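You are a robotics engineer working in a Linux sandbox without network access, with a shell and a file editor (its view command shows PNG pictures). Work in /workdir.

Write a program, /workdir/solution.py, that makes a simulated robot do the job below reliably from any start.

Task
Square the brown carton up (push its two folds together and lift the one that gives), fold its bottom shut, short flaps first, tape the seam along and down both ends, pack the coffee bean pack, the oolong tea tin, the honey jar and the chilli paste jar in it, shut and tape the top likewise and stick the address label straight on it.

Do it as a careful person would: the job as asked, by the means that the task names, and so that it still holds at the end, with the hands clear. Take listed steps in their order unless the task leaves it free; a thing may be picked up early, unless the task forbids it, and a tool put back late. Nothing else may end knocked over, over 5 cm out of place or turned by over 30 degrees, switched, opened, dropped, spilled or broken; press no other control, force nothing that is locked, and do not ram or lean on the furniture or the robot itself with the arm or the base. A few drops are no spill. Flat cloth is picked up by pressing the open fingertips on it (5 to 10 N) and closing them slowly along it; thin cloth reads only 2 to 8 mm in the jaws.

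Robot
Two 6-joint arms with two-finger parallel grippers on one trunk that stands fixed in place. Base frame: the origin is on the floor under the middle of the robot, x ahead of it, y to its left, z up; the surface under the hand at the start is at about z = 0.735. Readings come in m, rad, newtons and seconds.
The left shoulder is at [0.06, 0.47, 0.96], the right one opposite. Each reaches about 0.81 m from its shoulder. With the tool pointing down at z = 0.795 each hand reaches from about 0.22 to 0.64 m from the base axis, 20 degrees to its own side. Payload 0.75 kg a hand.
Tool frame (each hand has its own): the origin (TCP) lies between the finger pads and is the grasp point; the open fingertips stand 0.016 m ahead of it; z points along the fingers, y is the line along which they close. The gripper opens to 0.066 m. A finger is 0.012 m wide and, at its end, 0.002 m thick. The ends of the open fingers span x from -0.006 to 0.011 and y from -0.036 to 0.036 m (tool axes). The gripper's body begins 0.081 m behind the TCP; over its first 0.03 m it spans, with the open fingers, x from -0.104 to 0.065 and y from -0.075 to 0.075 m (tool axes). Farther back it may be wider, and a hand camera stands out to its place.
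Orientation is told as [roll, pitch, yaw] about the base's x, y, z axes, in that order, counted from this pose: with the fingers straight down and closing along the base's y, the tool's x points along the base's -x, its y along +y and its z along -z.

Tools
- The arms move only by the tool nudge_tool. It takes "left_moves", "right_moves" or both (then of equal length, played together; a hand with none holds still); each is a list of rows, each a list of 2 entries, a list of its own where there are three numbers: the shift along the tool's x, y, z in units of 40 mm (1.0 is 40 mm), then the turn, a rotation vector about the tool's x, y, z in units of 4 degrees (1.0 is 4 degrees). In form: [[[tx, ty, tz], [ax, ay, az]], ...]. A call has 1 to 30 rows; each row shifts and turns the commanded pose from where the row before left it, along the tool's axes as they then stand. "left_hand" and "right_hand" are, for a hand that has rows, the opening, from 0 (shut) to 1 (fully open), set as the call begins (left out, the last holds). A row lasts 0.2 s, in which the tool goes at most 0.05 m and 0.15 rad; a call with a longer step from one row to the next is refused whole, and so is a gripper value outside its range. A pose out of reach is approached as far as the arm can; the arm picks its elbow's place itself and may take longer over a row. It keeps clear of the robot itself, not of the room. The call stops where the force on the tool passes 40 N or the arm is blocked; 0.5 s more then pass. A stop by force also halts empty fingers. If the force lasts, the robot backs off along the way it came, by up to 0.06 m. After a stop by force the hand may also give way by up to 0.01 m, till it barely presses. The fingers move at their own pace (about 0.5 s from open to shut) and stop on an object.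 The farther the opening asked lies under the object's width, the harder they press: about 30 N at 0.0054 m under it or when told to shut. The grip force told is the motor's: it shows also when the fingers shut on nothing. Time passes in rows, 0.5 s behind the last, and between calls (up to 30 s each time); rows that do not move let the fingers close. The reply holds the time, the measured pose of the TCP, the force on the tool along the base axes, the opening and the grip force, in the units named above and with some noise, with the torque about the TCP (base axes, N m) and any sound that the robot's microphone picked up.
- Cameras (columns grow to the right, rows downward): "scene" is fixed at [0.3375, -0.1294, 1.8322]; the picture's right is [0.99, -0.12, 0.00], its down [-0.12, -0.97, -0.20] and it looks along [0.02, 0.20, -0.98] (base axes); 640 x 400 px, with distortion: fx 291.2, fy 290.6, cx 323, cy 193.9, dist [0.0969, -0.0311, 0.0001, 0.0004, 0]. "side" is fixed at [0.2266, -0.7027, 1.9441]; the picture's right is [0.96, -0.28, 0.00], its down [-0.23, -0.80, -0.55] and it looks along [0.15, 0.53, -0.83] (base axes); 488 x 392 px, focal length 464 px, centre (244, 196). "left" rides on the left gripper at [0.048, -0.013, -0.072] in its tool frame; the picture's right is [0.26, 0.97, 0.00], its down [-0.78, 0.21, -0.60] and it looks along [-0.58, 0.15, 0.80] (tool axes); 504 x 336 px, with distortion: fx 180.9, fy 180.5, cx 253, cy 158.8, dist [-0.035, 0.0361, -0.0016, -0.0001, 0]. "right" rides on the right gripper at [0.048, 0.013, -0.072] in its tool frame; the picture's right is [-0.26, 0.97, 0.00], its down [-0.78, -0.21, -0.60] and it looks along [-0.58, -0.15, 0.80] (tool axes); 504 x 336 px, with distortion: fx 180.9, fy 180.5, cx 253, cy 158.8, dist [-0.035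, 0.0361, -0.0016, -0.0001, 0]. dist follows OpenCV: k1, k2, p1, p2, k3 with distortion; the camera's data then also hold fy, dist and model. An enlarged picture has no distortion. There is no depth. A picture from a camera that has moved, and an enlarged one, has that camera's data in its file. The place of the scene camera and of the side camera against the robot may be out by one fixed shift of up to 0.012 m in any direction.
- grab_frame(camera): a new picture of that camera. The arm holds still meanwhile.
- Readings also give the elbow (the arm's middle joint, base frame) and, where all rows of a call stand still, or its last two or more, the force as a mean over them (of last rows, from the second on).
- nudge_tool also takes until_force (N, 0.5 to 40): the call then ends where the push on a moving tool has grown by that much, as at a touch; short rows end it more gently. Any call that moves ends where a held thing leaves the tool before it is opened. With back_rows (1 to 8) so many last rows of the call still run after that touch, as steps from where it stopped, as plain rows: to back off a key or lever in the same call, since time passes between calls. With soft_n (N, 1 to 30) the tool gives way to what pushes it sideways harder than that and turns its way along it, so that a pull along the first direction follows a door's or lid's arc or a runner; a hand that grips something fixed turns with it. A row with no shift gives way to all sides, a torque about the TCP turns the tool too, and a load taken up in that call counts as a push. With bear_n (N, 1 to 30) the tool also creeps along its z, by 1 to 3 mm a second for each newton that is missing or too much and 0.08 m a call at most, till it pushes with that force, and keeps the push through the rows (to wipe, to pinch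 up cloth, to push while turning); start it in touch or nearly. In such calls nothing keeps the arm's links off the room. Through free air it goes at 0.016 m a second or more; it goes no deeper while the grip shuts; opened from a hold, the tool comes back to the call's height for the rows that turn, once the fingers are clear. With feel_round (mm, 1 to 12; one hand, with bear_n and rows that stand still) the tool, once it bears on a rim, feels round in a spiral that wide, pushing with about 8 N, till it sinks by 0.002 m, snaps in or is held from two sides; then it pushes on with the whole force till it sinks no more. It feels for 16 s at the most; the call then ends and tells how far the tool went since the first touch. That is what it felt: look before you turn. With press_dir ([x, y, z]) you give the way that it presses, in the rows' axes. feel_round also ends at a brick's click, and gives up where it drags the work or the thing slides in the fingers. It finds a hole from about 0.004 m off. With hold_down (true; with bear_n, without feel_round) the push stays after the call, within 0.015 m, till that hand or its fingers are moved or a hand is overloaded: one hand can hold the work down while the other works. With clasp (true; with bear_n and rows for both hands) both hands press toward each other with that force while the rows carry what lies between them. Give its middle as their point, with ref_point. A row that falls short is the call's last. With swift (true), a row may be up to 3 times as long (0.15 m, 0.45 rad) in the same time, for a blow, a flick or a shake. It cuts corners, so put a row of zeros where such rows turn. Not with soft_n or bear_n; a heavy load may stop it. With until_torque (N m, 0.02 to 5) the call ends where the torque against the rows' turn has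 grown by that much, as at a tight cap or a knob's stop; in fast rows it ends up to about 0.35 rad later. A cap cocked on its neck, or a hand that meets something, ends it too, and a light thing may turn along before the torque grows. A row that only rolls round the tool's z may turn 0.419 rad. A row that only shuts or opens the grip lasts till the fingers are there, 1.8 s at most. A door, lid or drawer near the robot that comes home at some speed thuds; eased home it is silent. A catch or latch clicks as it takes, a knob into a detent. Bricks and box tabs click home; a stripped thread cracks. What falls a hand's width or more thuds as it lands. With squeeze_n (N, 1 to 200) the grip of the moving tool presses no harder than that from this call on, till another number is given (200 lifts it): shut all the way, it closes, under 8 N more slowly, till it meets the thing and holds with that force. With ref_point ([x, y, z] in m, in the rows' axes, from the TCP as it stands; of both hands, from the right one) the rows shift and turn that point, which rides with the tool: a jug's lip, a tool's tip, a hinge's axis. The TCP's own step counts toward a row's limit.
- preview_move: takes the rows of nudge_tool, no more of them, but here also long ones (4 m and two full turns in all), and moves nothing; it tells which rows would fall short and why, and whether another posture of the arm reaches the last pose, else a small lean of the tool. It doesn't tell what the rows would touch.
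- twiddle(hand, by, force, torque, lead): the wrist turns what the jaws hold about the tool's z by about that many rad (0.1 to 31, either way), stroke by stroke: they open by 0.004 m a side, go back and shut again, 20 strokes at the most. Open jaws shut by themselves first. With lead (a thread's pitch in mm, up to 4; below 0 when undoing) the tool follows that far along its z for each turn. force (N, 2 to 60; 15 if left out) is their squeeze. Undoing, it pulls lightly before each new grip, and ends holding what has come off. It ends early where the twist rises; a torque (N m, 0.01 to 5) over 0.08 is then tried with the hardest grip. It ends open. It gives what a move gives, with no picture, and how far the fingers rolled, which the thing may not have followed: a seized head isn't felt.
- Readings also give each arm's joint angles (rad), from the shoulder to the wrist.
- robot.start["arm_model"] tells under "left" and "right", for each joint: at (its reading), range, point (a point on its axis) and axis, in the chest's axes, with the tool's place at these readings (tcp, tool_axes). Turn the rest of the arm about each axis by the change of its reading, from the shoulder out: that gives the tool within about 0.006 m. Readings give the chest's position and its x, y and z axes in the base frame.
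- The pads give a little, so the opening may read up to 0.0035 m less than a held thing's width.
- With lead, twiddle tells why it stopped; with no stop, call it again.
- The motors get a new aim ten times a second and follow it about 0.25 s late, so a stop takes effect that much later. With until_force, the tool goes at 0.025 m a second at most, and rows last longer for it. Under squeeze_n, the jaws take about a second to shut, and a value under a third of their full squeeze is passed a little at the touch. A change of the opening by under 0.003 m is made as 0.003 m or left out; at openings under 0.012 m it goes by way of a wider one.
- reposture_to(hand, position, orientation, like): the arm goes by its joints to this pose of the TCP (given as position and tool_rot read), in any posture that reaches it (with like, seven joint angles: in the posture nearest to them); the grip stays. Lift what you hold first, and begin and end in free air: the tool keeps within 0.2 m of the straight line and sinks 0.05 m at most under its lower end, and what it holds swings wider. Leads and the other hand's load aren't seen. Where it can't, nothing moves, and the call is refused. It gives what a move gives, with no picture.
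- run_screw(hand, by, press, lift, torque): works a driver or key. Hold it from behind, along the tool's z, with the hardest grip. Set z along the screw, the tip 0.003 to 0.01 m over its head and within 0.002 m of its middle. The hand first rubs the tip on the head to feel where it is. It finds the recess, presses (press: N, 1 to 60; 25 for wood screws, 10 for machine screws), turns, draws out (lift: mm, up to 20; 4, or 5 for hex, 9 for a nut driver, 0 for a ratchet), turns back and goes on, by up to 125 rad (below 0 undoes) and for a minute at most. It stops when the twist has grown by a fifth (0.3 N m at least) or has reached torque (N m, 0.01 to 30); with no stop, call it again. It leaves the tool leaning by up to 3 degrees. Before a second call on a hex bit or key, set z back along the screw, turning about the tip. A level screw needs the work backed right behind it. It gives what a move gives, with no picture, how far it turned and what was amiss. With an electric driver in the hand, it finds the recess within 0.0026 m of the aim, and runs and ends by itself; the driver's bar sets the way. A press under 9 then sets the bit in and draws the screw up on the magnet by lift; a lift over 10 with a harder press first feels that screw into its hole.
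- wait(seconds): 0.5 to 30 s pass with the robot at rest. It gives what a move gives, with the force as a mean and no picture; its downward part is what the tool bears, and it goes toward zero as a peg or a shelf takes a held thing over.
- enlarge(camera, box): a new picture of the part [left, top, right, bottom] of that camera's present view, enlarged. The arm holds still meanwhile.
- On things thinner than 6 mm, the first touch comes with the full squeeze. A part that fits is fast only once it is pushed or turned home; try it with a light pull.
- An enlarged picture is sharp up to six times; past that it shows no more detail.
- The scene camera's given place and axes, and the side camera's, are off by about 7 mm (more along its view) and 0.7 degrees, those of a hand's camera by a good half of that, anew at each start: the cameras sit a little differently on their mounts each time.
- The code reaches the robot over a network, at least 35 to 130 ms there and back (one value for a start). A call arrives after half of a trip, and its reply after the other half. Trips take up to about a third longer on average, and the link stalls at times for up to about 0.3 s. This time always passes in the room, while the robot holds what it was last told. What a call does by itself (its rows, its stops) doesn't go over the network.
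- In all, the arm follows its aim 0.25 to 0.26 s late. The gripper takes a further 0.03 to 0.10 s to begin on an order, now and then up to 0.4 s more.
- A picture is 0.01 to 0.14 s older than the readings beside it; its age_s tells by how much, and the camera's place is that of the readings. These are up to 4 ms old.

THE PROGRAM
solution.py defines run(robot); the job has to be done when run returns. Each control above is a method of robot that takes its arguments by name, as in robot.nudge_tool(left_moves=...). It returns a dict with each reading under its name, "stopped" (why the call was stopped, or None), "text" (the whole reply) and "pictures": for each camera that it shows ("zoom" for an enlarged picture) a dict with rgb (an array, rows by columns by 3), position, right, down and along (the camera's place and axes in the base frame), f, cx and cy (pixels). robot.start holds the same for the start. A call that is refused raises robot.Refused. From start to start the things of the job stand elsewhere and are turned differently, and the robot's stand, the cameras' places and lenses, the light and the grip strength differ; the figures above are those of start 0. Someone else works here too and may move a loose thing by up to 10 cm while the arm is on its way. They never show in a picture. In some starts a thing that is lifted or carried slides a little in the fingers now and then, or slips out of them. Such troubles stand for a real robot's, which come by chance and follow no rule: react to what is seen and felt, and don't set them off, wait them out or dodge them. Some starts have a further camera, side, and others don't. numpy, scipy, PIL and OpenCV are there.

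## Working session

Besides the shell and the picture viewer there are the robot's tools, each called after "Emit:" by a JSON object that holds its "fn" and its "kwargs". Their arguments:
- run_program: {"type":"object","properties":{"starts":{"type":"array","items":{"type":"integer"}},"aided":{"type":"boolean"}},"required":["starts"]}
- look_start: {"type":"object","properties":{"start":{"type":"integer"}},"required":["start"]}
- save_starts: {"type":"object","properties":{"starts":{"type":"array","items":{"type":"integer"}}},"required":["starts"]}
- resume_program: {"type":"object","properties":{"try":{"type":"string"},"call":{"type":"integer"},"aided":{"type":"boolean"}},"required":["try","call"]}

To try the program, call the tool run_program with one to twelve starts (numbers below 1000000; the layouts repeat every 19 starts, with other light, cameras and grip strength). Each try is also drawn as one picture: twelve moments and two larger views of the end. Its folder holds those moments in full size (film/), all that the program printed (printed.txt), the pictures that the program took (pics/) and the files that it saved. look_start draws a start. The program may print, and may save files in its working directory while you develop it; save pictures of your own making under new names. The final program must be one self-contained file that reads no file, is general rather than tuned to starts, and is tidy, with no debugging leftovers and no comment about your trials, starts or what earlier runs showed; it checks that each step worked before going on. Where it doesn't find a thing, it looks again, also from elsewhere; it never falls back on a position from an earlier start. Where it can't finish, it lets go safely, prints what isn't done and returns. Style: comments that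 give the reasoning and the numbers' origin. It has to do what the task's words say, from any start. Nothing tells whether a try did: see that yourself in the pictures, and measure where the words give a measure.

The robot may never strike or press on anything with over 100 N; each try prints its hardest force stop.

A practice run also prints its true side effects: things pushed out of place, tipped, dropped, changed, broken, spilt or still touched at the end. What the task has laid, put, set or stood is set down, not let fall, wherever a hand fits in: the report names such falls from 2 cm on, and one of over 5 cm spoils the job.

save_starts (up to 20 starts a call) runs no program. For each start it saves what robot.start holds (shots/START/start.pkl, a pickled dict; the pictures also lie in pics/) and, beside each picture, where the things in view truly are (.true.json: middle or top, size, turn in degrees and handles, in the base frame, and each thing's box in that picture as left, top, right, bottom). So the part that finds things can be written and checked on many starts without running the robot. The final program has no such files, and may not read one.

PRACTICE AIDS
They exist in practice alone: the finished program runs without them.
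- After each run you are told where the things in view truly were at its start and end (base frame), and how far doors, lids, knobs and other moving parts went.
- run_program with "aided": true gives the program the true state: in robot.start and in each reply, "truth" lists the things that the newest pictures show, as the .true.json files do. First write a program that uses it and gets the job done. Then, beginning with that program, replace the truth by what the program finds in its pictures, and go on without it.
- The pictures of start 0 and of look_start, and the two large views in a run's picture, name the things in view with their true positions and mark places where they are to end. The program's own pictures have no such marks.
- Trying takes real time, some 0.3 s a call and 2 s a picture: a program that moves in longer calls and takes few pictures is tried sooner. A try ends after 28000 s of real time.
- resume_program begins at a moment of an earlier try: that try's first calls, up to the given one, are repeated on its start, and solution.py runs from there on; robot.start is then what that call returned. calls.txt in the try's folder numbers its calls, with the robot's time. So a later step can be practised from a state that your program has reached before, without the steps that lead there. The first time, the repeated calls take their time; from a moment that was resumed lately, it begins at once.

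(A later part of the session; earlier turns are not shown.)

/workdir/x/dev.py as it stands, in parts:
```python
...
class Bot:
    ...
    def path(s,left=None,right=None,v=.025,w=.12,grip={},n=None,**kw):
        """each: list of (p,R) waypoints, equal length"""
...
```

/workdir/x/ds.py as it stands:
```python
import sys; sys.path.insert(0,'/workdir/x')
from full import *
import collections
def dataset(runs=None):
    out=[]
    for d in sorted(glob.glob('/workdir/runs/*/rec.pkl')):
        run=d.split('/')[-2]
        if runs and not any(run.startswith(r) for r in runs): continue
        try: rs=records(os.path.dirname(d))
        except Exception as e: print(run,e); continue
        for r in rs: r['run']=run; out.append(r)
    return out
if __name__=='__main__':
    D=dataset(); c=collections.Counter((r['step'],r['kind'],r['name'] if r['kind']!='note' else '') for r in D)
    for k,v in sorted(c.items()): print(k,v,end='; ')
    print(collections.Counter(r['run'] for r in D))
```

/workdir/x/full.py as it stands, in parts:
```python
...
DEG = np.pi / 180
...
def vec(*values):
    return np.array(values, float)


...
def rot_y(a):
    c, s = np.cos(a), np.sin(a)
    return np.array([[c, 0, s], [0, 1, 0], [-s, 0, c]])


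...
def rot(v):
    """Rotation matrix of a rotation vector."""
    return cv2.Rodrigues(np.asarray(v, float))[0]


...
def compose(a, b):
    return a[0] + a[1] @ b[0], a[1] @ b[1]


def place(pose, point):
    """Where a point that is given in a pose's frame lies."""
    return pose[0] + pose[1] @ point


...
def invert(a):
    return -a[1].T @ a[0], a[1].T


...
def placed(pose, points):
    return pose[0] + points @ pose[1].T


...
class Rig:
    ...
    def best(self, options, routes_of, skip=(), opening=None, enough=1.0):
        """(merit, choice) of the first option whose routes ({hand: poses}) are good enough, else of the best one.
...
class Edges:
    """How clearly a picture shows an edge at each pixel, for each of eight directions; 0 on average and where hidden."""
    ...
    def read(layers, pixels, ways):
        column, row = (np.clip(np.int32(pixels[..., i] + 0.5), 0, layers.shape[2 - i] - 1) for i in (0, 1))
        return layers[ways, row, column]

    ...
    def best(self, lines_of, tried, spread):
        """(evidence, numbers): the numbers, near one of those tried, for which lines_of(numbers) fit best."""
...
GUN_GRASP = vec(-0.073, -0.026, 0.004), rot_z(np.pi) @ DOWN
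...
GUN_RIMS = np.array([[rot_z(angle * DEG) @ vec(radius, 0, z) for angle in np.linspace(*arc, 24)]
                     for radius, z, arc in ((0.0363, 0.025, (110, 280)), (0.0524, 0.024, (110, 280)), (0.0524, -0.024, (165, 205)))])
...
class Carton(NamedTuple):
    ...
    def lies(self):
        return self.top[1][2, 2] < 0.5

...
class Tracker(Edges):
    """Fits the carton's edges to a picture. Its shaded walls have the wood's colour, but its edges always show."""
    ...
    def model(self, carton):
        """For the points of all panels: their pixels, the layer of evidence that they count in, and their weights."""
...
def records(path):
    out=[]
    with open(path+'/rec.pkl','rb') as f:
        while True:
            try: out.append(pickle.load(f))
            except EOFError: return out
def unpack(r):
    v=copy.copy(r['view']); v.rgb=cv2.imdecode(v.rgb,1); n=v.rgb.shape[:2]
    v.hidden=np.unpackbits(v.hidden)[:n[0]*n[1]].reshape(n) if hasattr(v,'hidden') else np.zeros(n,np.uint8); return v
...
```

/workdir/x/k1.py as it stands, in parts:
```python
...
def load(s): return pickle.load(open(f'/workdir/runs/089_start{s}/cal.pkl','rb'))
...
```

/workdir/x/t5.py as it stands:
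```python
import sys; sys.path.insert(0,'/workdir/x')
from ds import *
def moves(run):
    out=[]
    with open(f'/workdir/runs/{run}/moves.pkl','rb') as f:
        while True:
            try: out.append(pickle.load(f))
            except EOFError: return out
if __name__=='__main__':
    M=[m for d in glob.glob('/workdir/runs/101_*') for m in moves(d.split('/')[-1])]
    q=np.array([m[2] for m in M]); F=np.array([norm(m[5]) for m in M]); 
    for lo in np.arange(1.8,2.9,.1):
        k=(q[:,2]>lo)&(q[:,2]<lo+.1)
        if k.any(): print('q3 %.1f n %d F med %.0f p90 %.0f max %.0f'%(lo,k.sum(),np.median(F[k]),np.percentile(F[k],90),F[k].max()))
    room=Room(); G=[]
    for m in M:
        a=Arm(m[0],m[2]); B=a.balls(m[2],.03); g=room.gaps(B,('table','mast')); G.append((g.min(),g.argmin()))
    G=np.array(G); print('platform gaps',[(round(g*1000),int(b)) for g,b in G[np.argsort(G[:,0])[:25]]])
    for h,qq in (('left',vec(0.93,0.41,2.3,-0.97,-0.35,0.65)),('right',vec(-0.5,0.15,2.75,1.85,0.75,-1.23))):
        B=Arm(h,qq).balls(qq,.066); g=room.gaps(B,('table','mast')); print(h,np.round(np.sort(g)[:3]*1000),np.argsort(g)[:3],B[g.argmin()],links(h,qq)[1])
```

```bash
cd /workdir && C=250 ./S 105 tape2a 45 40; python3 x/mv.py 105_start40 596 640 | cut -c1-110
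```

```text
== 40
STEP tape2a
 SEEN gun 0.97 [0.484 -0.24 0.764] 3 moved [0. 0. 0.] err None 
#597 t=1065.0 r [0.42 -0.149 1.015] e[-1 -4 -5] r[-1.4 0.7 -0.3] F[-2.6 -1.9 0.1] w0.036 0.0 q[0.69 -0.04 2.2 -0.4 -0.16 -0.39]
 !! ['begin', 'travel', 'swing'] ['reposture']
#599 t=1072.5 r [0.412 -0.27 0.838] e[3 5 1] r[3.9 -0.6 -0.5] F[-1.7 -1.5 0.9] w0.036 0.1 q[0.48 0.36 1.86 -3.06 -0.89 0.4 ]
 !! ['begin', 'travel', 'swing'] ['right hand out of reach, approached as far as the arm can: row 2 (row 2: joint 4 at its end (1 is at the shoulder); short by 0.006 m and 0.07 rad)']
 GUN 0.34 phi 23 [-8. -1.] [-2. 0.] [2 -1 -1 4 -2 -2]
 CARTON #613 [0.27, 0.17] [0.4 0.015 0.838] yaw 0.2 tilt 0 skew 0 up [90 90 90 90] low [90 90 90 90] err [-1 -2 0 1 2 0 0 0]
 GUN 0.35 phi 31 [-11. 0.] [-4. 0.] [2 2 -4 4 -1 -3]
 GUN 0.37 phi 31 [-11. 0.] [-4. 0.] [1 2 -3 3 -1 -3]
 RIPS 0 [-1. -5. -10.]
 > #629 rolled: [0.401 0.017 0.838] yaw 0.1 tilt 0 skew -1 up [88 90 90 90] low [90 90 90 90] [8 -2 18] [-1 -5 -10] [0.0655, 0.0258]
 GUN 0.19 phi 7 [-16. -4.] [6. 1.] [-24 -17 28 -29 2 23]
 RIPS 0 [-1. -2. -11.]
 > #639 rolled: [0.401 0.017 0.838] yaw 0.1 tilt 0 skew -1 up [89 90 90 90] low [90 90 90 90] [8 -2 18] [-1 -2 -11] [0.0655, 0.0255]
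 GUN 0.17 phi 5 [-16. -5.] [5. -0.] [-22 -18 29 -27 2 23]
 !! MISHAP tape2a the tape does not run off the gun
 > #643 mishap: [0.401 0.017 0.838] yaw 0.1 tilt 0 skew -1 up [89 90 90 90] low [90 90 90 90] [8 -2 18] [-2 5 -8] [0.0655, 0.0241]
 !! REFUSED reposture right [0.6525 -0.0074 2.1969 0.6092 0.154 -1.8606] [0.7219 -0.1776 2.3086 0.6323 -0.1344 -1.1199] it found no way there; nothing moved
#649 t=1150.7 r [0.397 -0.274 0.813] e[0 20 8] r[7. -1.5 -5.6] F[-4. -0.9 -0.1] w0.0217 32.6 q[0.54 0.32 2.02 -3.06 -0.66 0.55]
 !! ['return_gun', 'travel', 'swing'] ['right hand out of reach, approached as far as the arm can: row 19 (row 19: joint 4 at its end (1 is at the shoulder); short by 0.009 m and 0.087 rad)']
 GUN 0.15 phi 17 [-4. -10.] [-3. 1.] [-46 4 25 -45 1 35]
 !! MISHAP tape2a the tape gun does not sit in the hand as it should
 > #656 mishap: [0.398 0.022 0.838] yaw 1.7 tilt 0 skew -1 up [50 52 88 88] low [90 90 90 90] [4 0 7] [-1 0 -1] [0.0658, 0.0217]
 GUN 0.14 phi 17 [-4. -10.] [-2. 1.] [-45 4 26 -44 1 34]
 !! MISHAP tape2a the tape gun does not sit in the hand as it should
 > #661 mishap: [0.398 0.022 0.838] yaw 1.7 tilt 0 skew -1 up [50 52 88 88] low [90 90 90 90] [4 0 8] [-1 0 0] [0.0658, 0.0217]
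 GUN 0.13 phi 17 [-3. -9.] [-3. 1.] [-47 4 26 -44 1 34]
 !! MISHAP tape2a the tape gun does not sit in the hand as it should
 > #666 mishap: [0.398 0.022 0.838] yaw 1.7 tilt 0 skew -1 up [50 52 88 88] low [90 90 90 90] [4 0 8] [0 0 1] [0.0658, 0.0217]
 GUN 0.13 phi 17 [-3. -9.] [-3. 1.] [-46 4 26 -45 1 33]
 !! MISHAP tape2a the tape gun does not sit in the hand as it should
 > #671 mishap: [0.398 0.022 0.838] yaw 1.7 tilt 0 skew -1 up [50 52 88 88] low [90 90 90 90] [4 0 9] [0 0 1] [0.0658, 0.0217]
TROUBLE tape2a could not tape2a
 > #672 trouble: [0.398 0.022 0.838] yaw 1.7 tilt 0 skew -1 up [50 52 88 88] low [90 90 90 90] [4 0 9] [0 0 1] [0.0658, 0.0217]
596 r [ 0.365 -0.195  0.982] z [ 0.6   0.5  -0.63] e [-3 -4  2] F [-1 -2  0] w 0.036
597 r [ 0.424 -0.156  1.014] z [ 0.66  0.62 -0.42] e [-1 -1 -2] F [-3 -2  0] w 0.036
598 r [ 0.415 -0.272  0.839] z [ 0.    0.02 -1.  ] e [-9 24  6] F [-3 -2  0] w 0.036
600 r [ 0.541 -0.181  0.92 ] z [ 0.63  0.5  -0.59] e [2 0 4] F [-3 -1  2] w 0.036
601 r [ 0.567 -0.227  0.92 ] z [ 0.76  0.26 -0.6 ] e [4 2 5] F [0 0 0] w 0.036
602 r [ 0.415 -0.272  0.839] z [ 0.    0.02 -1.  ] e [ 3 -1  1] F [-2 -1  1] w 0.036
605 r [ 0.415 -0.272  0.839] z [ 0.    0.02 -1.  ] e [-1  0  0] F [2 1 1] w 0.036
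606 r [ 0.416 -0.272  0.769] z [ 0.01  0.01 -1.  ] e [-1  0  1] F [0 1 2] w 0.036
607 r [ 0.416 -0.272  0.769] z [ 0.01  0.01 -1.  ] e [-2 -1 -1] F [0 0 7] w 0.022
608 r [ 0.445 -0.271  0.844] z [ 0.01  0.02 -1.  ] e [-3 -2 -6] F [-1  1 -6] w 0.022
609 r [ 0.445 -0.271  0.844] z [ 0.01  0.02 -1.  ] e [-2 -2 -5] F [ 1  0 -6] w 0.0217
610 r [ 0.445 -0.271  0.918] z [ 0.    0.02 -1.  ] e [-3 -3 -7] F [ 1 -1 -6] w 0.0217
614 r [ 0.386 -0.24   1.107] z [ 0.73  0.61 -0.31] e [ 0 -2 -8] F [ 2  1 -3] w 0.0217
615 r [ 0.364 -0.315  1.104] z [ 0.89  0.38 -0.24] e [ 0  0 -6] F [ 3  1 -2] w 0.0217
616 r [ 0.355 -0.34   1.099] z [ 0.93  0.3  -0.22] e [ 0 -1 -7] F [ 3  1 -2] w 0.0217
617 r [ 0.401 -0.319  0.942] z [ 0.93  0.3  -0.21] e [-1 -2 -4] F [ 2  1 -1] w 0.0217
620 r [ 0.4   -0.33   0.926] z [ 0.87  0.45 -0.22] e [-1  0 -4] F [ 1  1 -1] w 0.0217
623 r [ 0.401 -0.305  0.886] z [ 0.87  0.44 -0.22] e [ 6 -8  7] F [-3 -9 11] w 0.0241
624 r [ 0.401 -0.305  0.886] z [ 0.87  0.44 -0.22] e [ 6 -8  7] F [  1 -15  18] w 0.0241
625 r [ 0.401 -0.305  0.886] z [ 0.87  0.44 -0.22] e [ 6 -7  7] F [  3 -16  23] w 0.0244
626 r [ 0.401 -0.305  0.886] z [ 0.87  0.44 -0.22] e [ 4 -4  7] F [  5 -18  25] w 0.0252
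627 r [ 0.401 -0.281  0.886] z [ 0.87  0.44 -0.22] e [ 11 -12  12] F [ -1 -12  16] w 0.0258
628 r [ 0.401 -0.281  0.924] z [ 0.87  0.44 -0.22] e [-1 -4 -9] F [ 1 -2 -8] w 0.0258
630 r [ 0.401 -0.302  0.921] z [ 0.87  0.44 -0.22] e [-1 -1 -4] F [ 2  2 -7] w 0.0246
633 r [ 0.404 -0.31   0.889] z [ 0.99  0.02 -0.14] e [ 1 -3  1] F [-2 -4  4] w 0.0226
634 r [ 0.404 -0.31   0.889] z [ 0.99  0.02 -0.14] e [ 1 -3  1] F [-3 -5  5] w 0.0226
635 r [ 0.404 -0.31   0.889] z [ 0.99  0.02 -0.14] e [ 1 -3  1] F [-4 -6  6] w 0.0226
636 r [ 0.404 -0.31   0.889] z [ 0.99  0.02 -0.14] e [ 0 -3  0] F [ 0 -6  5] w 0.0226
637 r [ 0.404 -0.282  0.889] z [ 0.99  0.02 -0.14] e [ 5 -8  8] F [ -2 -14  17] w 0.0255
638 r [ 0.404 -0.283  0.926] z [ 0.99  0.02 -0.14] e [ -1  -2 -10] F [ 2 -1 -9] w 0.0255
640 r [ 0.404 -0.308  0.923] z [ 0.99  0.02 -0.14] e [-2  5 -7] F [ 2  2 -6] w 0.0244
```

```bash
cd /workdir && python3 x/pics.py 3 520 "105_start40:610<n<634" && grep -n "def told_gun" -A10 x/devtools.py; grep -h "GUN\|RIPS\|CHOICE tape" runs/105_start4[137]/log.txt | sed 's/  */ /g; s/\[ /[/g' | cut -c1-80 | paste - - - | cut -c1-200 | head -40
```

```text
136:    def told_gun(s,view,evidence,numbers,grasp):
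137-        r=s.record('gun','gun',view,found=grasp); t=r['T'].get('red tape gun'); G=compose(s.rig.pose('right'),invert(grasp))
138-        P('   GUN %.2f phi %.0f'%(evidence,numbers[0]/DEG),np.round(numbers[1:3]*1000),np.round(numbers[3:]/DEG),t and np.round(np.r_[G[1].T@(place(G,vec(-.036,-.0095,0))-t['centre']),G[1].T@(place(G,vec(-.128,-.026,0))-t['handles'][0])]*1000).astype(int))
139-class DryEyes(Recording,Eyes):
140-    def view_of(s,*a): pass
141-    def expect(s,**c):
142-        Eyes.expect(s,**c); k=float(os.environ.get('NOISE',0)); who=sys._getframe(1).f_code.co_name
143-        if k and who not in('hold','fold_long','strip','expect_lying') or k and c.get('upper')==(48,48,60,60) or k and who=='expect_lying' and c['skew']==3:
144-            k*=.3 if who=='push' else 2 if s.carton.lies() else 1
145-            s.enter_carton(s.carton.changed(np.r_[np.random.uniform(-1,1,3)*[10,10,6]*k,np.zeros(5)]))
146-    def find(s,name,*a): return name!='label' or 'label' in s.room.things
 GUN 0.34 phi 23 [-5. 0.] [-3. 1.] [0 1 -2 2 -1 -2]	 CHOICE tape 1.0 (-56)	 GUN 0.36 phi 25 [-5. -0.] [-3. 2.] [0 1 -2 2 -3 -1]
 RIPS 3 [3. -8. -6.]	 GUN 0.37 phi 25 [-5. -1.] [-3. 4.] [-1 1 0 2 -1 0]	 CHOICE tape 1.0 (-5)
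 GUN 0.31 phi 26 [-5. -1.] [-3. 2.] [-1 0 -2 1 -2 -1]	 RIPS 4 [-0. 1. 10.]	 GUN 0.32 phi 26 [-6. -1.] [-3. 1.] [0 1 -2 2 -3 -1]
 GUN 0.34 phi 25 [-6. -0.] [-2. 1.] [-1 1 -1 1 -1 -1]	 GUN 0.34 phi 24 [-6. -1.] [-3. 1.] [0 2 -1 2 -2 -2]	 CHOICE tape 1.0 (-56)
 GUN 0.36 phi 25 [-5. -1.] [-2. 2.] [-1 1 -2 1 -2 0]	 RIPS 3 [2. -9. -6.]	 GUN 0.36 phi 24 [-4. -5.] [-1. 3.] [-1 -1 2 0 0 2]
 CHOICE tape 1.0 (-5)	 GUN 0.31 phi 27 [-6. -2.] [-5. 2.] [-1 1 -2 1 -3 0]	 RIPS 4 [1. -0. 10.]
 GUN 0.32 phi 27 [-6. -1.] [-4. 1.] [-1 1 -3 1 -3 -1]	 GUN 0.34 phi 25 [-7. 0.] [-4. 1.] [-1 2 -2 2 -1 -3]	 GUN 0.34 phi 24 [-5. -0.] [-3. 2.] [0 1 -2 3 -2 -3]
 CHOICE tape 1.0 (-56)	 GUN 0.37 phi 25 [-5. -1.] [-3. 1.] [1 1 -1 2 -2 0]	 RIPS 2 [3. -9. -5.]
 GUN 0.37 phi 25 [-5. -1.] [-4. 4.] [0 1 -1 2 -1 0]	 CHOICE tape 1.0 (-5)	 GUN 0.31 phi 25 [-5. -1.] [-4. 3.] [0 1 -3 2 -3 -1]
 RIPS 4 [1. 0. 9.]	 GUN 0.32 phi 25 [-5. -1.] [-3. 1.] [-1 1 -2 1 -3 -1]	 GUN 0.33 phi 24 [-5. -1.] [-2. 1.] [-1 2 -1 1 0 -2]
 GUN 0.33 phi 24 [-7. -2.] [-3. 1.] [0 1 -1 2 -2 -2]	 CHOICE tape 1.0 (-56)	 GUN 0.37 phi 26 [-7. -1.] [-3. 2.] [1 1 -2 3 -3 -1]
 RIPS 2 [1. -9. -6.]	 GUN 0.37 phi 25 [-6. -4.] [-3. 4.] [-1 0 0 2 -1 1]	 CHOICE tape 1.0 (-5)
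 GUN 0.31 phi 26 [-7. -2.] [-4. 3.] [-1 0 -3 1 -2 -1]	 RIPS 4 [1. 2. 10.]	 GUN 0.32 phi 26 [-6. -3.] [-2. 1.] [-1 1 -2 1 -2 0]
 GUN 0.33 phi 24 [-7. -2.] [-3. 0.] [-1 1 -1 1 -1 -2]	 GUN 0.32 phi 24 [-8. -1.] [-3. 1.] [0 2 -3 3 -1 -1]	 CHOICE tape 1.0 (-56)
 GUN 0.34 phi 25 [-7. -2.] [-3. 1.] [1 1 -3 3 -2 -2]	 RIPS 2 [1. -5. -7.]	 GUN 0.34 phi 23 [-6. -7.] [-1. 4.] [-1 -1 3 1 1 1]
 CHOICE tape 1.0 (-5)	 GUN 0.28 phi 27 [-9. -1.] [-5. 2.] [1 2 -4 3 -3 -4]	 RIPS 4 [-1. 0. 8.]
 GUN 0.30 phi 26 [-9. -2.] [-3. 1.] [-1 1 -5 2 -2 -3]	 GUN 0.35 phi 26 [-10. -1.] [-3. 1.] [-1 2 -4 2 -1 -4]	 GUN 0.31 phi 23 [-6. -0.] [-2. 1.] [1 1 -2 3 -1 -2]
 CHOICE tape 1.0 (-56)	 GUN 0.31 phi 24 [-6. -0.] [-2. 1.] [1 2 -2 3 -2 -2]	 RIPS 2 [2. -6. -4.]
 GUN 0.34 phi 25 [-6. -2.] [-3. 4.] [1 1 -1 2 -1 -1]	 CHOICE tape 1.0 (-5)	 GUN 0.28 phi 26 [-7. -2.] [-3. 2.] [-1 1 -3 1 -2 -2]
 RIPS 4 [-1. 3. 10.]	 GUN 0.29 phi 26 [-8. 0.] [-4. 0.] [0 1 -5 2 -3 -5]	 GUN 0.35 phi 26 [-8. 0.] [-3. 1.] [-1 3 -3 1 0 -3]
 GUN 0.32 phi 23 [-5. 2.] [-3. 1.] [1 2 -4 3 -2 -3]	 CHOICE tape 0.88 (-56)	 GUN 0.32 phi 24 [-4. 0.] [-2. 1.] [1 1 -1 3 -1 -2]
 RIPS 3 [1. -6. -5.]	 GUN 0.33 phi 22 [-3. -4.] [-0. 3.] [0 -1 2 1 0 3]	 CHOICE tape 1.0 (-5)
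 GUN 0.27 phi 23 [-5. 1.] [-2. 2.] [0 0 -3 2 -3 -3]	 RIPS 4 [2. -2. 9.]	 GUN 0.29 phi 22 [-4. 0.] [-2. 0.] [-1 0 -2 2 -3 -2]
 GUN 0.35 phi 22 [-5. 2.] [-3. 1.] [-1 2 -3 2 0 -3]	 GUN 0.31 phi 22 [-4. 3.] [-2. 1.] [0 2 -2 3 -1 -2]	 CHOICE tape 0.85 (-56)
 GUN 0.31 phi 23 [-4. 2.] [-2. 1.] [1 1 -2 3 -2 -2]	 RIPS 2 [2. -8. -5.]	 GUN 0.34 phi 22 [-3. 1.] [-2. 3.] [0 1 -1 2 -1 -1]
 CHOICE tape 1.0 (-5)	 GUN 0.28 phi 22 [-4. 2.] [-4. 2.] [0 0 -3 2 -3 -3]	 RIPS 4 [0. 0. 9.]
 GUN 0.29 phi 22 [-4. 2.] [-3. 0.] [0 0 -3 2 -2 -3]	 GUN 0.34 phi 22 [-4. 3.] [-3. 1.] [-1 2 -3 2 -1 -3]	 GUN 0.34 phi 22 [-4. 1.] [-2. 1.] [-1 0 -3 0 -2 -3]
 CHOICE tape 1.0 (-56)	 GUN 0.36 phi 23 [-4. -0.] [-1. 1.] [-2 1 0 0 -1 -1]	 RIPS 3 [2. -6. -4.]
 GUN 0.37 phi 24 [-4. -1.] [-3. 4.] [-1 1 0 0 0 1]	 CHOICE tape 1.0 (-5)	 GUN 0.31 phi 23 [-5. 1.] [-4. 2.] [-1 1 -2 1 -2 -2]
 RIPS 4 [1. -0. 9.]	 GUN 0.32 phi 23 [-5. 1.] [-3. -0.] [-1 1 -2 1 -2 -1]	 GUN 0.36 phi 23 [-5. 1.] [-2. 0.] [-2 1 -2 0 -2 -3]
 GUN 0.35 phi 23 [-4. 0.] [-3. 0.] [-2 0 -3 0 -2 -3]	 CHOICE tape 1.0 (-56)	 GUN 0.38 phi 24 [-8. -1.] [-3. 1.] [-1 1 -1 1 0 0]
 RIPS 3 [2. -8. -6.]	 GUN 0.38 phi 24 [-8. -2.] [-3. 4.] [-2 0 0 0 0 1]	 CHOICE tape 1.0 (-5)
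 GUN 0.34 phi 28 [-13. 0.] [-4. 1.] [0 2 -3 2 -2 -2]	 RIPS 5 [1. -2. 9.]	 GUN 0.33 phi 27 [-12. -0.] [-3. 0.] [0 2 -3 2 -2 -2]
 GUN 0.39 phi 47 [-16. -3.] [-3. -0.] [1 1 -4 3 -2 -2]	 GUN 0.34 phi 24 [-3. -0.] [-3. 1.] [-1 0 -3 0 -2 -3]	 CHOICE tape 1.0 (-56)
 GUN 0.37 phi 24 [-3. -1.] [-3. 1.] [-1 2 -1 1 -1 -1]	 RIPS 3 [3. -9. -6.]	 GUN 0.37 phi 25 [-3. -1.] [-3. 2.] [0 1 0 1 0 0]
 CHOICE tape 1.0 (-5)	 GUN 0.31 phi 25 [-4. -1.] [-3. 2.] [-1 1 -2 1 -1 -1]	 RIPS 4 [0. -1. 10.]
 GUN 0.32 phi 25 [-4. -1.] [-3. -0.] [-1 0 -1 1 -2 -1]	 GUN 0.36 phi 28 [-5. -1.] [-2. 0.] [-2 0 -2 0 -2 -3]	 GUN 0.34 phi 22 [-3. -1.] [-1. 0.] [-1 0 0 0 -1 -2]
 CHOICE tape 1.0 (-56)	 GUN 0.39 phi 26 [-8. -1.] [-2. 1.] [-1 2 0 1 1 1]	 CHOICE tape 1.0 (-56)
 GUN 0.39 phi 27 [-9. 1.] [-3. 1.] [-1 1 -2 1 0 -1]	 RIPS 3 [2. -10. -6.]	 GUN 0.38 phi 27 [-8. -1.] [-4. 3.] [0 1 0 1 1 0]
 CHOICE tape 1.0 (-5)	 GUN 0.35 phi 28 [-9. -0.] [-4. 1.] [0 1 -1 1 -1 0]	 RIPS 4 [2. 1. 9.]
```

View /workdir/v/m.png

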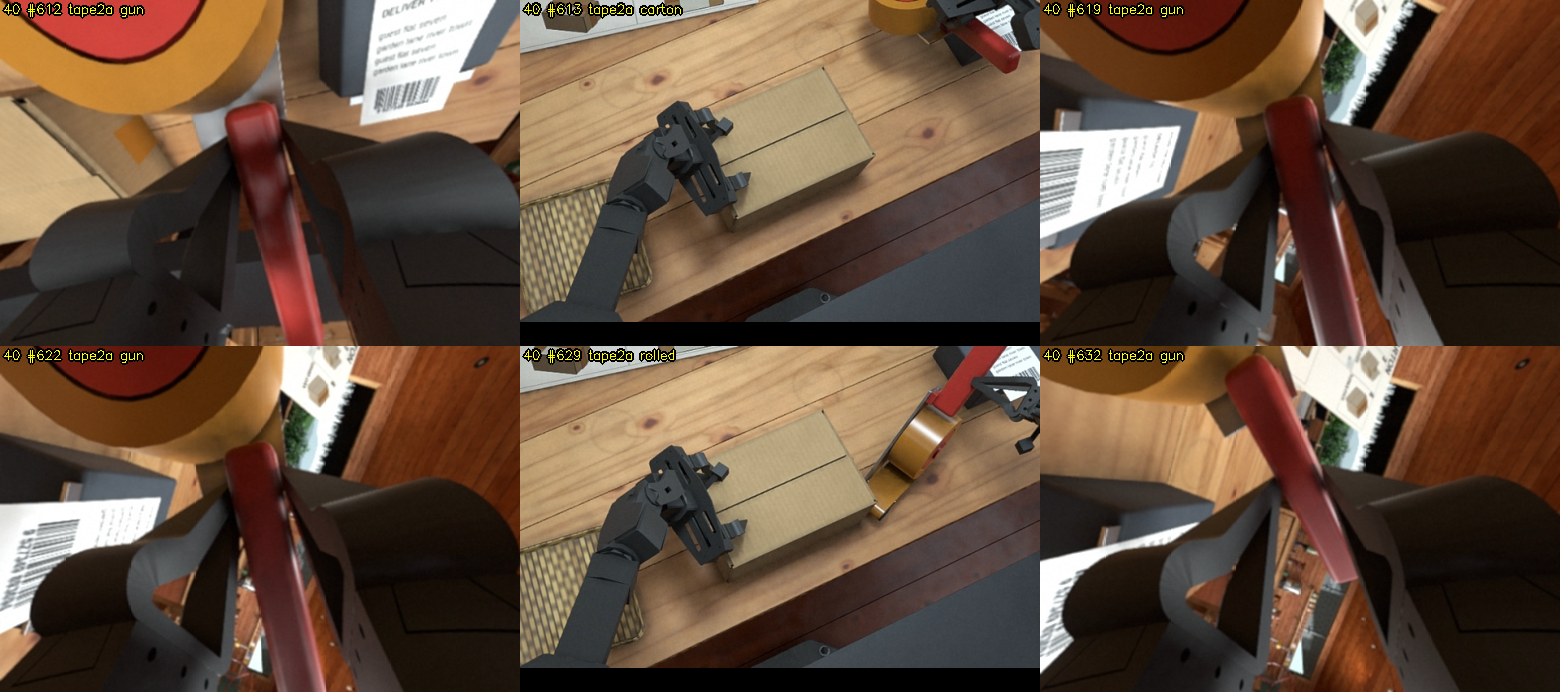

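```bash
cd /workdir; cat > x/h7.py <<'EOF'
import sys; sys.path.insert(0,'/workdir/x')
from ds import *
def fit(view,tool,tried):
    def grasp(numbers):
        droop, along, up, *wobble = numbers
        return GUN_GRASP[0] + vec(along, 0, up), rot_y(-droop) @ GUN_GRASP[1] @ rot(vec(wobble[0], 0, wobble[1]))
    ev,n=Edges(view).best(lambda numbers: placed(compose(tool, invert(grasp(numbers))), GUN_RIMS),tried, vec(2 * DEG, 0.002, 0.002, 2 * DEG, 2 * DEG))
    return ev,n,compose(tool,invert(grasp(n)))
narrow=np.array(list(product(np.arange(0, 60, 3) * DEG, np.arange(-5, 3) * 0.003, np.arange(-2, 4) * 0.003, [0], [0])))
wide=np.array(list(product(np.arange(-12, 60, 4) * DEG, np.arange(-15, 3) * 0.004, np.arange(-2, 7) * 0.004, [0], [0])))
for r in records('/workdir/runs/105_start40'):
    if r['kind']=='gun' and r['n']>605:
        v=unpack(r); t=r['T'].get('red tape gun')
        for tr in (narrow,wide):
            t0=time.time(); ev,n,G=fit(v,r['tools']['right'],tr)
            print(r['n'],round(ev,2),np.round(n*[1/DEG,1000,1000,1/DEG,1/DEG]),np.round(np.r_[G[1].T@(place(G,vec(-.036,-.0095,0))-t['centre']),G[1].T@(place(G,vec(-.128,-.026,0))-t['handles'][0])]*1000).astype(int),round(time.time()-t0,1),end=' | ')
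        print()
EOF
cd /tmp && python3 /workdir/x/h7.py | sed 's/  */ /g; s/\[ /[/g'; cd /workdir; grep -B1 -h "reposture" runs/105_*/log.txt | grep -v "^--" | sed 's/  */ /g; s/\[ /[/g' | cut -c1-170 | head -24; grep -c reposture runs/105_start4[01]/calls.txt
```

```text
612 0.33 [23. -7. -0. -2. 1.] [1 -1 -2 2 -2 -2] 0.4 | 612 0.33 [23. -7. 0. -3. 1.] [1 0 -2 3 -2 -3] 0.4 | 
619 0.34 [31. -10. -1. -3. 0.] [1 2 -3 3 -1 -2] 0.3 | 619 0.33 [31. -10. -1. -3. 0.] [1 2 -3 3 -1 -2] 0.4 | 
622 0.36 [31. -9. -2. -1. -0.] [-1 1 -1 1 0 -1] 0.3 | 622 0.36 [31. -9. -2. -2. -0.] [-1 1 -1 1 0 -1] 0.4 | 
632 0.19 [6. -16. -4. 6. 0.] [-24 -18 28 -29 2 23] 0.3 | 632 0.25 [-17. -37. 23. 4. 0.] [15 -17 30 0 3 -10] 0.4 | 
642 0.13 [33. -9. 2. 7. 1.] [-33 -18 -18 -46 1 20] 0.3 | 642 0.38 [-16. -38. 20. 10. 1.] [13 -19 27 2 0 -7] 0.4 | 
655 0.13 [6. -7. -3. -1. 1.] [-37 3 35 -36 0 26] 0.3 | 655 0.24 [41. -47. -3. -3. 0.] [-3 3 -18 -14 1 28] 0.4 | 
660 0.13 [6. -7. -3. -1. 0.] [-37 1 35 -36 1 27] 0.3 | 660 0.24 [41. -47. -3. -3. 0.] [-3 3 -19 -14 2 28] 0.4 | 
665 0.12 [6. -7. -4. -1. 1.] [-38 2 35 -36 0 27] 0.3 | 665 0.25 [41. -46. -3. -3. 1.] [-5 3 -17 -14 1 28] 0.4 | 
670 0.12 [6. -7. -4. -0. 0.] [-37 1 35 -37 0 27] 0.3 | 670 0.25 [41. -46. -3. -3. 0.] [-4 3 -18 -15 1 28] 0.4 | 
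#597 t=1065.0 r [0.42 -0.149 1.015] e[-1 -4 -5] r[-1.4 0.7 -0.3] F[-2.6 -1.9 0.1] w0.036 0.0 q[0.69 -0.04 2.2 -0.4 -0.16 -0.39]
 !! ['begin', 'travel', 'swing'] ['reposture']
 CHOICE put the tape gun back 1.0 24
 !! REFUSED reposture right [0.6525 -0.0074 2.1969 0.6092 0.154 -1.8606] [0.7219 -0.1776 2.3086 0.6323 -0.1344 -1.1199] it found no way there; nothing moved
#657 t=1165.7 r [0.457 -0.143 1.06 ] e[4 -13 -14] r[-4.4 2.5 -3. ] F[-2.6 -1.9 -0.3] w0.036 0.0 q[0.66 -0.01 2.05 -0.64 -0.13 -0.37]
 !! ['begin', 'travel', 'swing'] ['reposture']
runs/105_start40/calls.txt:15
runs/105_start41/calls.txt:18
```

```bash
cd /workdir && cat src/c2_cameras.py; grep -n "class Plan" -A62 src/c1_view.py
```

```text
# ------------------------------------------------------------------- cameras

def features(plan, usable):
    """SIFT features of a plan: their pixels and descriptors.

    A band pass on the log of the brightness takes out exposure, shadows and the cameras' different sharpness."""
    level = np.log(plan.rgb[..., :2].mean(-1) + 10)
    band = np.uint8(128 + 127 * np.tanh((blur(level, 1.2) - blur(level, 6)) * 8))
    keys, descriptors = cv2.SIFT_create(contrastThreshold=0.02).detectAndCompute(band, np.uint8(usable))
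    return np.array([(*key.pt, key.size) for key in keys]).reshape(-1, 3), descriptors


class Cameras:
    """Takes pictures, and finds the errors of the cameras' given places and of the arms' readings."""

    # Twelve postures that pin the joints' offsets down best (least expected error at the fingertips) among those that
    # keep the hand 5 cm over the things and clear of the leaflet, with its camera on the table's top.
    POSTURES = np.array([
        (-0.1, 0.3, 1.8, 0.5, 1.5, -1.1), (0.7, 0.8, 0.7, -0.1, 1.7, -2.3), (1.2, 0.1, 2.3, -1.2, 1.3, 0.0),
        (0.6, 0.1, 2.1, 0.8, 0.5, 0.1), (0.4, 0.0, 2.2, 2.3, -0.7, -0.3), (1.0, 0.8, 1.1, 2.2, -1.5, 2.7),
        (0.8, 0.3, 2.1, 1.8, -1.4, 1.4), (0.0, -0.1, 2.4, -2.0, -0.6, -0.5), (0.8, 0.9, 0.8, -2.3, -0.9, -1.0),
        (0.9, 0.8, 1.1, -1.9, -0.5, -1.0), (0.5, 0.6, 1.2, 0.1, 1.6, 2.7), (-0.1, 0.5, 1.6, 0.5, 1.8, 0.6)])

    def __init__(self, rig):
        self.rig = rig
        pictures = rig.robot.start["pictures"]
        self.given = View(pictures["scene"], camera_pose(pictures["scene"]))
        self.scene_error = np.zeros(6)      # shift and turn of the scene camera, in base axes
        self.mount_error = {hand: np.zeros(6) for hand in HANDS}
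        self.mount = {hand: compose(invert(forward(hand, rig.joints(hand))), camera_pose(pictures[hand])) for hand in HANDS}

    def scene_pose(self, given):
        return given[0] + self.scene_error[:3], rot(self.scene_error[3:]) @ given[1]

    def hand_pose(self, hand, q):
        return compose(compose(self.rig.arms[hand].tool(q), self.mount[hand]), as_pose(self.mount_error[hand]))

    def whole(self):
        """The scene camera's first picture, for its lens and its true pose."""
        return View(self.rig.robot.start["pictures"]["scene"], self.scene_pose(self.given.pose))

    def zoom(self, centre, radius):
        """An enlarged picture of the scene camera that shows this much round a point; None if that is out of view."""
        size = vec(*self.given.rgb.shape[1::-1])
        middle = self.given.pixels(centre)
        half = np.minimum(radius * self.given.focal[0] / norm(centre - self.given.pose[0]) / size[1], 0.5) * size
        if not self.given.shows(np.clip(size / 2, middle - half[1] / 2, middle + half[1] / 2)):
            return None
        middle = np.clip(middle, half, size - half)
        box = [int(round(v)) for v in (*(middle - half), *(middle + half))]
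        picture = self.rig.robot.enlarge(camera="scene", box=box)["pictures"]["zoom"]
        return View(picture, self.scene_pose(camera_pose(picture)))

    def from_hand(self, hand):
        """A hand camera's picture, and the joint readings at which it was taken."""
        self.rig.reading = self.rig.robot.wait(seconds=0.5)        # the soft arm rings for that long after a move
        picture = self.rig.robot.grab_frame(camera=hand)["pictures"][hand]
        q = self.rig.joints(hand)
        read = postures(hand, compose(camera_pose(picture), invert(self.mount[hand])))
        q = next((p for p in read if np.abs(p - q).max() < 2 * DEG), q)
        return View(picture, self.hand_pose(hand, q)), q

    def survey(self):
        """Enlarged pictures that cover the table, at about 1 mm a pixel."""
        views = [self.zoom(vec(x, y, TABLE), 0.19) for x in (0.36, 0.63) for y in (-0.42, -0.15, 0.12, 0.39, 0.66)]
        return [view for view in views if view]

    @staticmethod
    def matches(view, spots, descriptors, reach):
        """Which of the scene camera's spots a hand's picture shows within the angle `reach` of where it should:
        (directions from the hand's camera in its own axes, the spots); None if too few agree."""
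        plan = Plan([view], vec(*np.clip(view.pose[0][:2], (0.4, -0.3), (0.55, 0.5)), TABLE), (0.36, 0.5))
        near = np.linalg.norm(plan.grid - view.pose[0], axis=-1) < 3.5 * (view.pose[0][2] - TABLE)      # over 16 degrees
        at, own = features(plan, grown(plan.shown & near, -7))
        if len(at) < 12:
            return None
        rays, wanted = (directions((points - view.pose[0]) @ view.pose[1]) for points in (plan.places(at), spots))
        found = cv2.BFMatcher().knnMatch(own, descriptors, 2, np.uint8(rays @ wanted.T > np.cos(reach)))
        pairs = np.array([(m[0].queryIdx, m[0].trainIdx) for m in found if len(m) == 2 and m[0].distance < 0.8 * m[1].distance])
        if len(pairs) < 12:
            return None
        rays, spots = rays[pairs[:, 0]], spots[pairs[:, 1]]
        agree = cv2.solvePnPRansac(spots, rays[:, :2] / rays[:, 2:], np.eye(3), None, iterationsCount=1000,
                                   reprojectionError=0.01, flags=cv2.SOLVEPNP_AP3P)[3]
        if agree is None or len(agree) < 12:
            return None
        agree = agree.ravel()[np.linspace(0, len(agree) - 1, min(len(agree), 60)).astype(int)]
        return rays[agree], pairs[agree, 1]

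    def corrected(self, spots):
        """Where spots of known height truly are that the scene camera's given pose puts at these places."""
        scene = self.scene_pose(self.given.pose)[0]
        lines = (spots - self.given.pose[0]) @ rot(self.scene_error[3:]).T
        return scene + lines * (spots[:, 2:] - scene[2]) / lines[:, 2:]

    def fit(self, sights, units):
        """Sets all errors so that the hands' cameras and the scene camera agree on the spots.

        Each sight is (hand, joint readings, the joints' last ways, rays, spots). The unknowns are counted in units of
        their spread: the task's figures for cameras and joints, 4 mm for a shoulder's place, 0.1 degrees of backlash.
        Returns them and the median angle that is left between the cameras."""
        spread = np.r_[[0.01] * 3, [0.012] * 3, np.tile(np.repeat([0.06, 0.004, 0.007, 0.004, 0.002], [6, 3, 3, 3, 6]), 2)]

        def misfit(units):
            errors = units * spread
            self.scene_error, backlash, out = errors[:6], {}, []
            for hand, own in zip(HANDS, errors[6:].reshape(2, -1)):
                arm = self.rig.arms[hand]
                arm.offset, self.mount_error[hand], arm.base, backlash[hand] = np.split(own, [6, 12, 15])
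            for hand, q, way, rays, spots in sights:
                at, axes = self.hand_pose(hand, q + backlash[hand] * way)
                out.append(directions((self.corrected(spots) - at) @ axes) - rays)
            return np.concatenate(out)

        for loss in ("soft_l1", "cauchy"):
            units = least_squares(lambda units: np.r_[misfit(units).ravel() * 200, units / 2], units, loss=loss, max_nfev=15).x
        return units, float(np.median(np.linalg.norm(misfit(units), axis=1)))

    def calibrate(self, table, heights, looks):
        """Matches the hands' pictures (hand, view, joint readings, ways) to the plan of the table where `heights` has
        a number: first within the 14 degrees that the errors may make, then within 2 of what the first round gave."""
        at, descriptors = features(table, np.isfinite(heights))
        spots = table.eye.lifted(table.places(at), heights[np.int32(at[:, 1] + 0.5), np.int32(at[:, 0] + 0.5), None])
        units = np.zeros(48)
        for reach in (14 * DEG, 2 * DEG):
            sights = []
            for hand, view, q, way in looks:
                view.pose = self.hand_pose(hand, q)
                found = self.matches(view, self.corrected(spots), descriptors, reach)
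                sights += [(hand, q, way, found[0], spots[found[1]])] if found else []
            units, left = self.fit(sights, units)
            P('   CAL', len(spots), [len(s[3]) for s in sights], sum(s[0] == 'left' for s in sights), round(left * 181, 2), np.round(self.scene_error[:3] * 1e3), np.round(self.scene_error[3:] / DEG, 2))  # DEV
        return sights, left
43:class Plan:
44-    """A level plane as one or more pictures show it, at 1 mm a pixel. Rows run along x, columns along y."""
45-
46-    def __init__(self, views, centre, half):
47-        x, y = (np.arange(-round(h * 1000), round(h * 1000) + 1) / 1000 for h in half)
48-        self.grid = centre + np.stack(np.broadcast_arrays(x[:, None], y[None, :], 0.0), axis=-1)
49-        self.rgb, self.shown = np.zeros(self.grid.shape, np.uint8), np.zeros(self.grid.shape[:2], bool)
50-        for view in views:
51-            at = view.pixels(self.grid).astype(np.float32)
52-            has = view.shows(at)
53-            self.rgb[has] = cv2.remap(view.rgb, at[..., 0], at[..., 1], cv2.INTER_LINEAR)[has]
54-            self.shown |= has & (cv2.remap(view.hidden, at[..., 0], at[..., 1], cv2.INTER_NEAREST) == 0)
55-        self.eye = views[0]
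56-
57-    def pixels(self, points):
58-        return (self.eye.lifted(points, self.grid[0, 0, 2]) - self.grid[0, 0])[..., 1::-1] * 1000
59-
60-    def places(self, pixels):
61-        return self.grid[0, 0] + np.c_[pixels[:, 1], pixels[:, 0], 0 * pixels[:, 0]] / 1000
62-
63-    def cover(self, solids):
64-        return hulls(self.shown.shape, [self.pixels(solid) for solid in solids])
65-
66-    def find(self, evidence, pattern, reach, yaws=(0,)):
67-        """(score, pose) where the evidence fits best to a pattern: weights as a function of the thing's own (u, v)."""
68-        x, y = np.mgrid[-reach:reach + 1, -reach:reach + 1] / 1000
69-        best = -np.inf, None
70-        for yaw in np.array(yaws) * DEG:
71-            kernel = pattern(x * np.cos(yaw) + y * np.sin(yaw), y * np.cos(yaw) - x * np.sin(yaw)).astype(np.float32)
72-            score = cv2.filter2D(np.float32(evidence * self.shown), -1, kernel, borderType=cv2.BORDER_CONSTANT)
73-            if score.max() > best[0]:
74-                best = float(score.max()), (self.grid[np.unravel_index(score.argmax(), score.shape)], rot_z(yaw))
75-        return best
76-
77-
78-def camera_pose(picture):
79-    axes = np.c_[picture["right"], picture["down"], picture["along"]]
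80-    return vec(*picture["position"]), Rotation.from_matrix(axes).as_matrix()
81-
82-
83-def hulls(shape, outlines):
84-    mask = np.zeros(shape, np.uint8)
85-    for outline in outlines:
86-        cv2.fillConvexPoly(mask, cv2.convexHull(np.int32(np.round(outline * 16))), 1, shift=4)
87-    return mask
88-
89-
90-def blur(image, sigma):
91-    return cv2.GaussianBlur(np.float32(image), (0, 0), sigma)
92-
93-
94-def grown(mask, by):
95-    """A mask grown by that many pixels, or shrunk if the number is negative."""
96-    change = cv2.dilate if by > 0 else cv2.erode
97-    return change(np.uint8(mask), np.ones((2 * abs(by) + 1,) * 2, np.uint8)) > 0
98-
99-
100-def ramp(values, low, high):
101-    """-1 up to `low`, +1 from `high` on."""
102-    return np.clip((values - low) / (high - low) * 2 - 1, -1, 1)
103-
104-
105-def tints(rgb, sigma=0.8):
```

```bash
cd /workdir && cat > x/h6.py <<'EOF'
import sys; sys.path.insert(0,'/workdir/x')
from ds import *
out=[]
for run in sys.argv[1:]:
  for r in records('/workdir/runs/'+run):
    if r['kind']=='look' and r['name']=='carton' and r['true'] and not r['guess'].lies() and r['guess'].upper[0]!=90 and not r['true'].lies():
        g=r['true']._replace(taped=False); t=Tracker(unpack(r),r['wood']); A=np.arange(-36,91,3); F=[]
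        for a in A:
            rows=[]
            for i in range(4):
                up=list(g.upper); up[i]=a
                pixels,ways,weights=t.model(g._replace(upper=tuple(up))); e=(t.read(t.fine,pixels,ways)*weights)[4+i]
                rows.append([e[:8].sum(),e[8:16].sum(),e[16:32].sum(),e[32:].sum()])
            F.append(rows)
        out.append((run,r['n'],r['step'],np.array(g.upper),np.array(F)))
pickle.dump(out,open('/tmp/flaps.pkl','wb')); print(len(out))
EOF
cd /tmp && python3 /workdir/x/h6.py $(cd /workdir/runs; ls -d 105_start* 102_start4[0246]) && python3 - <<'EOF'
import pickle,numpy as np,itertools
D=pickle.load(open('/tmp/flaps.pkl','rb')); A=np.arange(-36,91,3)
res=[]
for hinge,side,col,w in itertools.product((0,.3,.6,1),(.5,1),(0,.5,1),(.15,.3,.6)):
    bad=0; miss=0; N=0
    for run,n,step,tr,F in D:
        S=F@[hinge,1,side,col]
        for i in range(4):
            if i>1 and tr[0]>15 or tr[i]>56: continue
            N+=1
            for off in (0,-25,25):
                g=tr[i]+off; ok=(np.abs(A-g)<=36)&(A<=(54,54,90,90)[i])
                a=A[ok][np.argmax(S[ok,i]-w*np.abs(A[ok]-g))]
                if abs(a-tr[i])>12:
                    if off: miss+=1
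                    else: bad+=1
    res.append((bad*5+miss,bad,miss,hinge,side,col,w))
for r in sorted(res)[:10]: print(r)
print([r for r in res if r[3:6]==(1,1,1)],N)
EOF
```

```text
180
(36, 3, 21, 0, 1, 0.5, 0.15)
(40, 2, 30, 0, 1, 0.5, 0.3)
(43, 2, 33, 0, 1, 1, 0.3)
(43, 2, 33, 0.3, 1, 0.5, 0.3)
(44, 3, 29, 0, 0.5, 1, 0.15)
(46, 4, 26, 0, 0.5, 0.5, 0.15)
(47, 0, 47, 0, 1, 1, 0.6)
(48, 4, 28, 0, 1, 1, 0.15)
(48, 4, 28, 0.3, 1, 0.5, 0.15)
(50, 3, 35, 0, 0.5, 0.5, 0.3)
[(113, 14, 43, 1, 1, 1, 0.15), (109, 11, 54, 1, 1, 1, 0.3), (96, 6, 66, 1, 1, 1, 0.6)] 660
```

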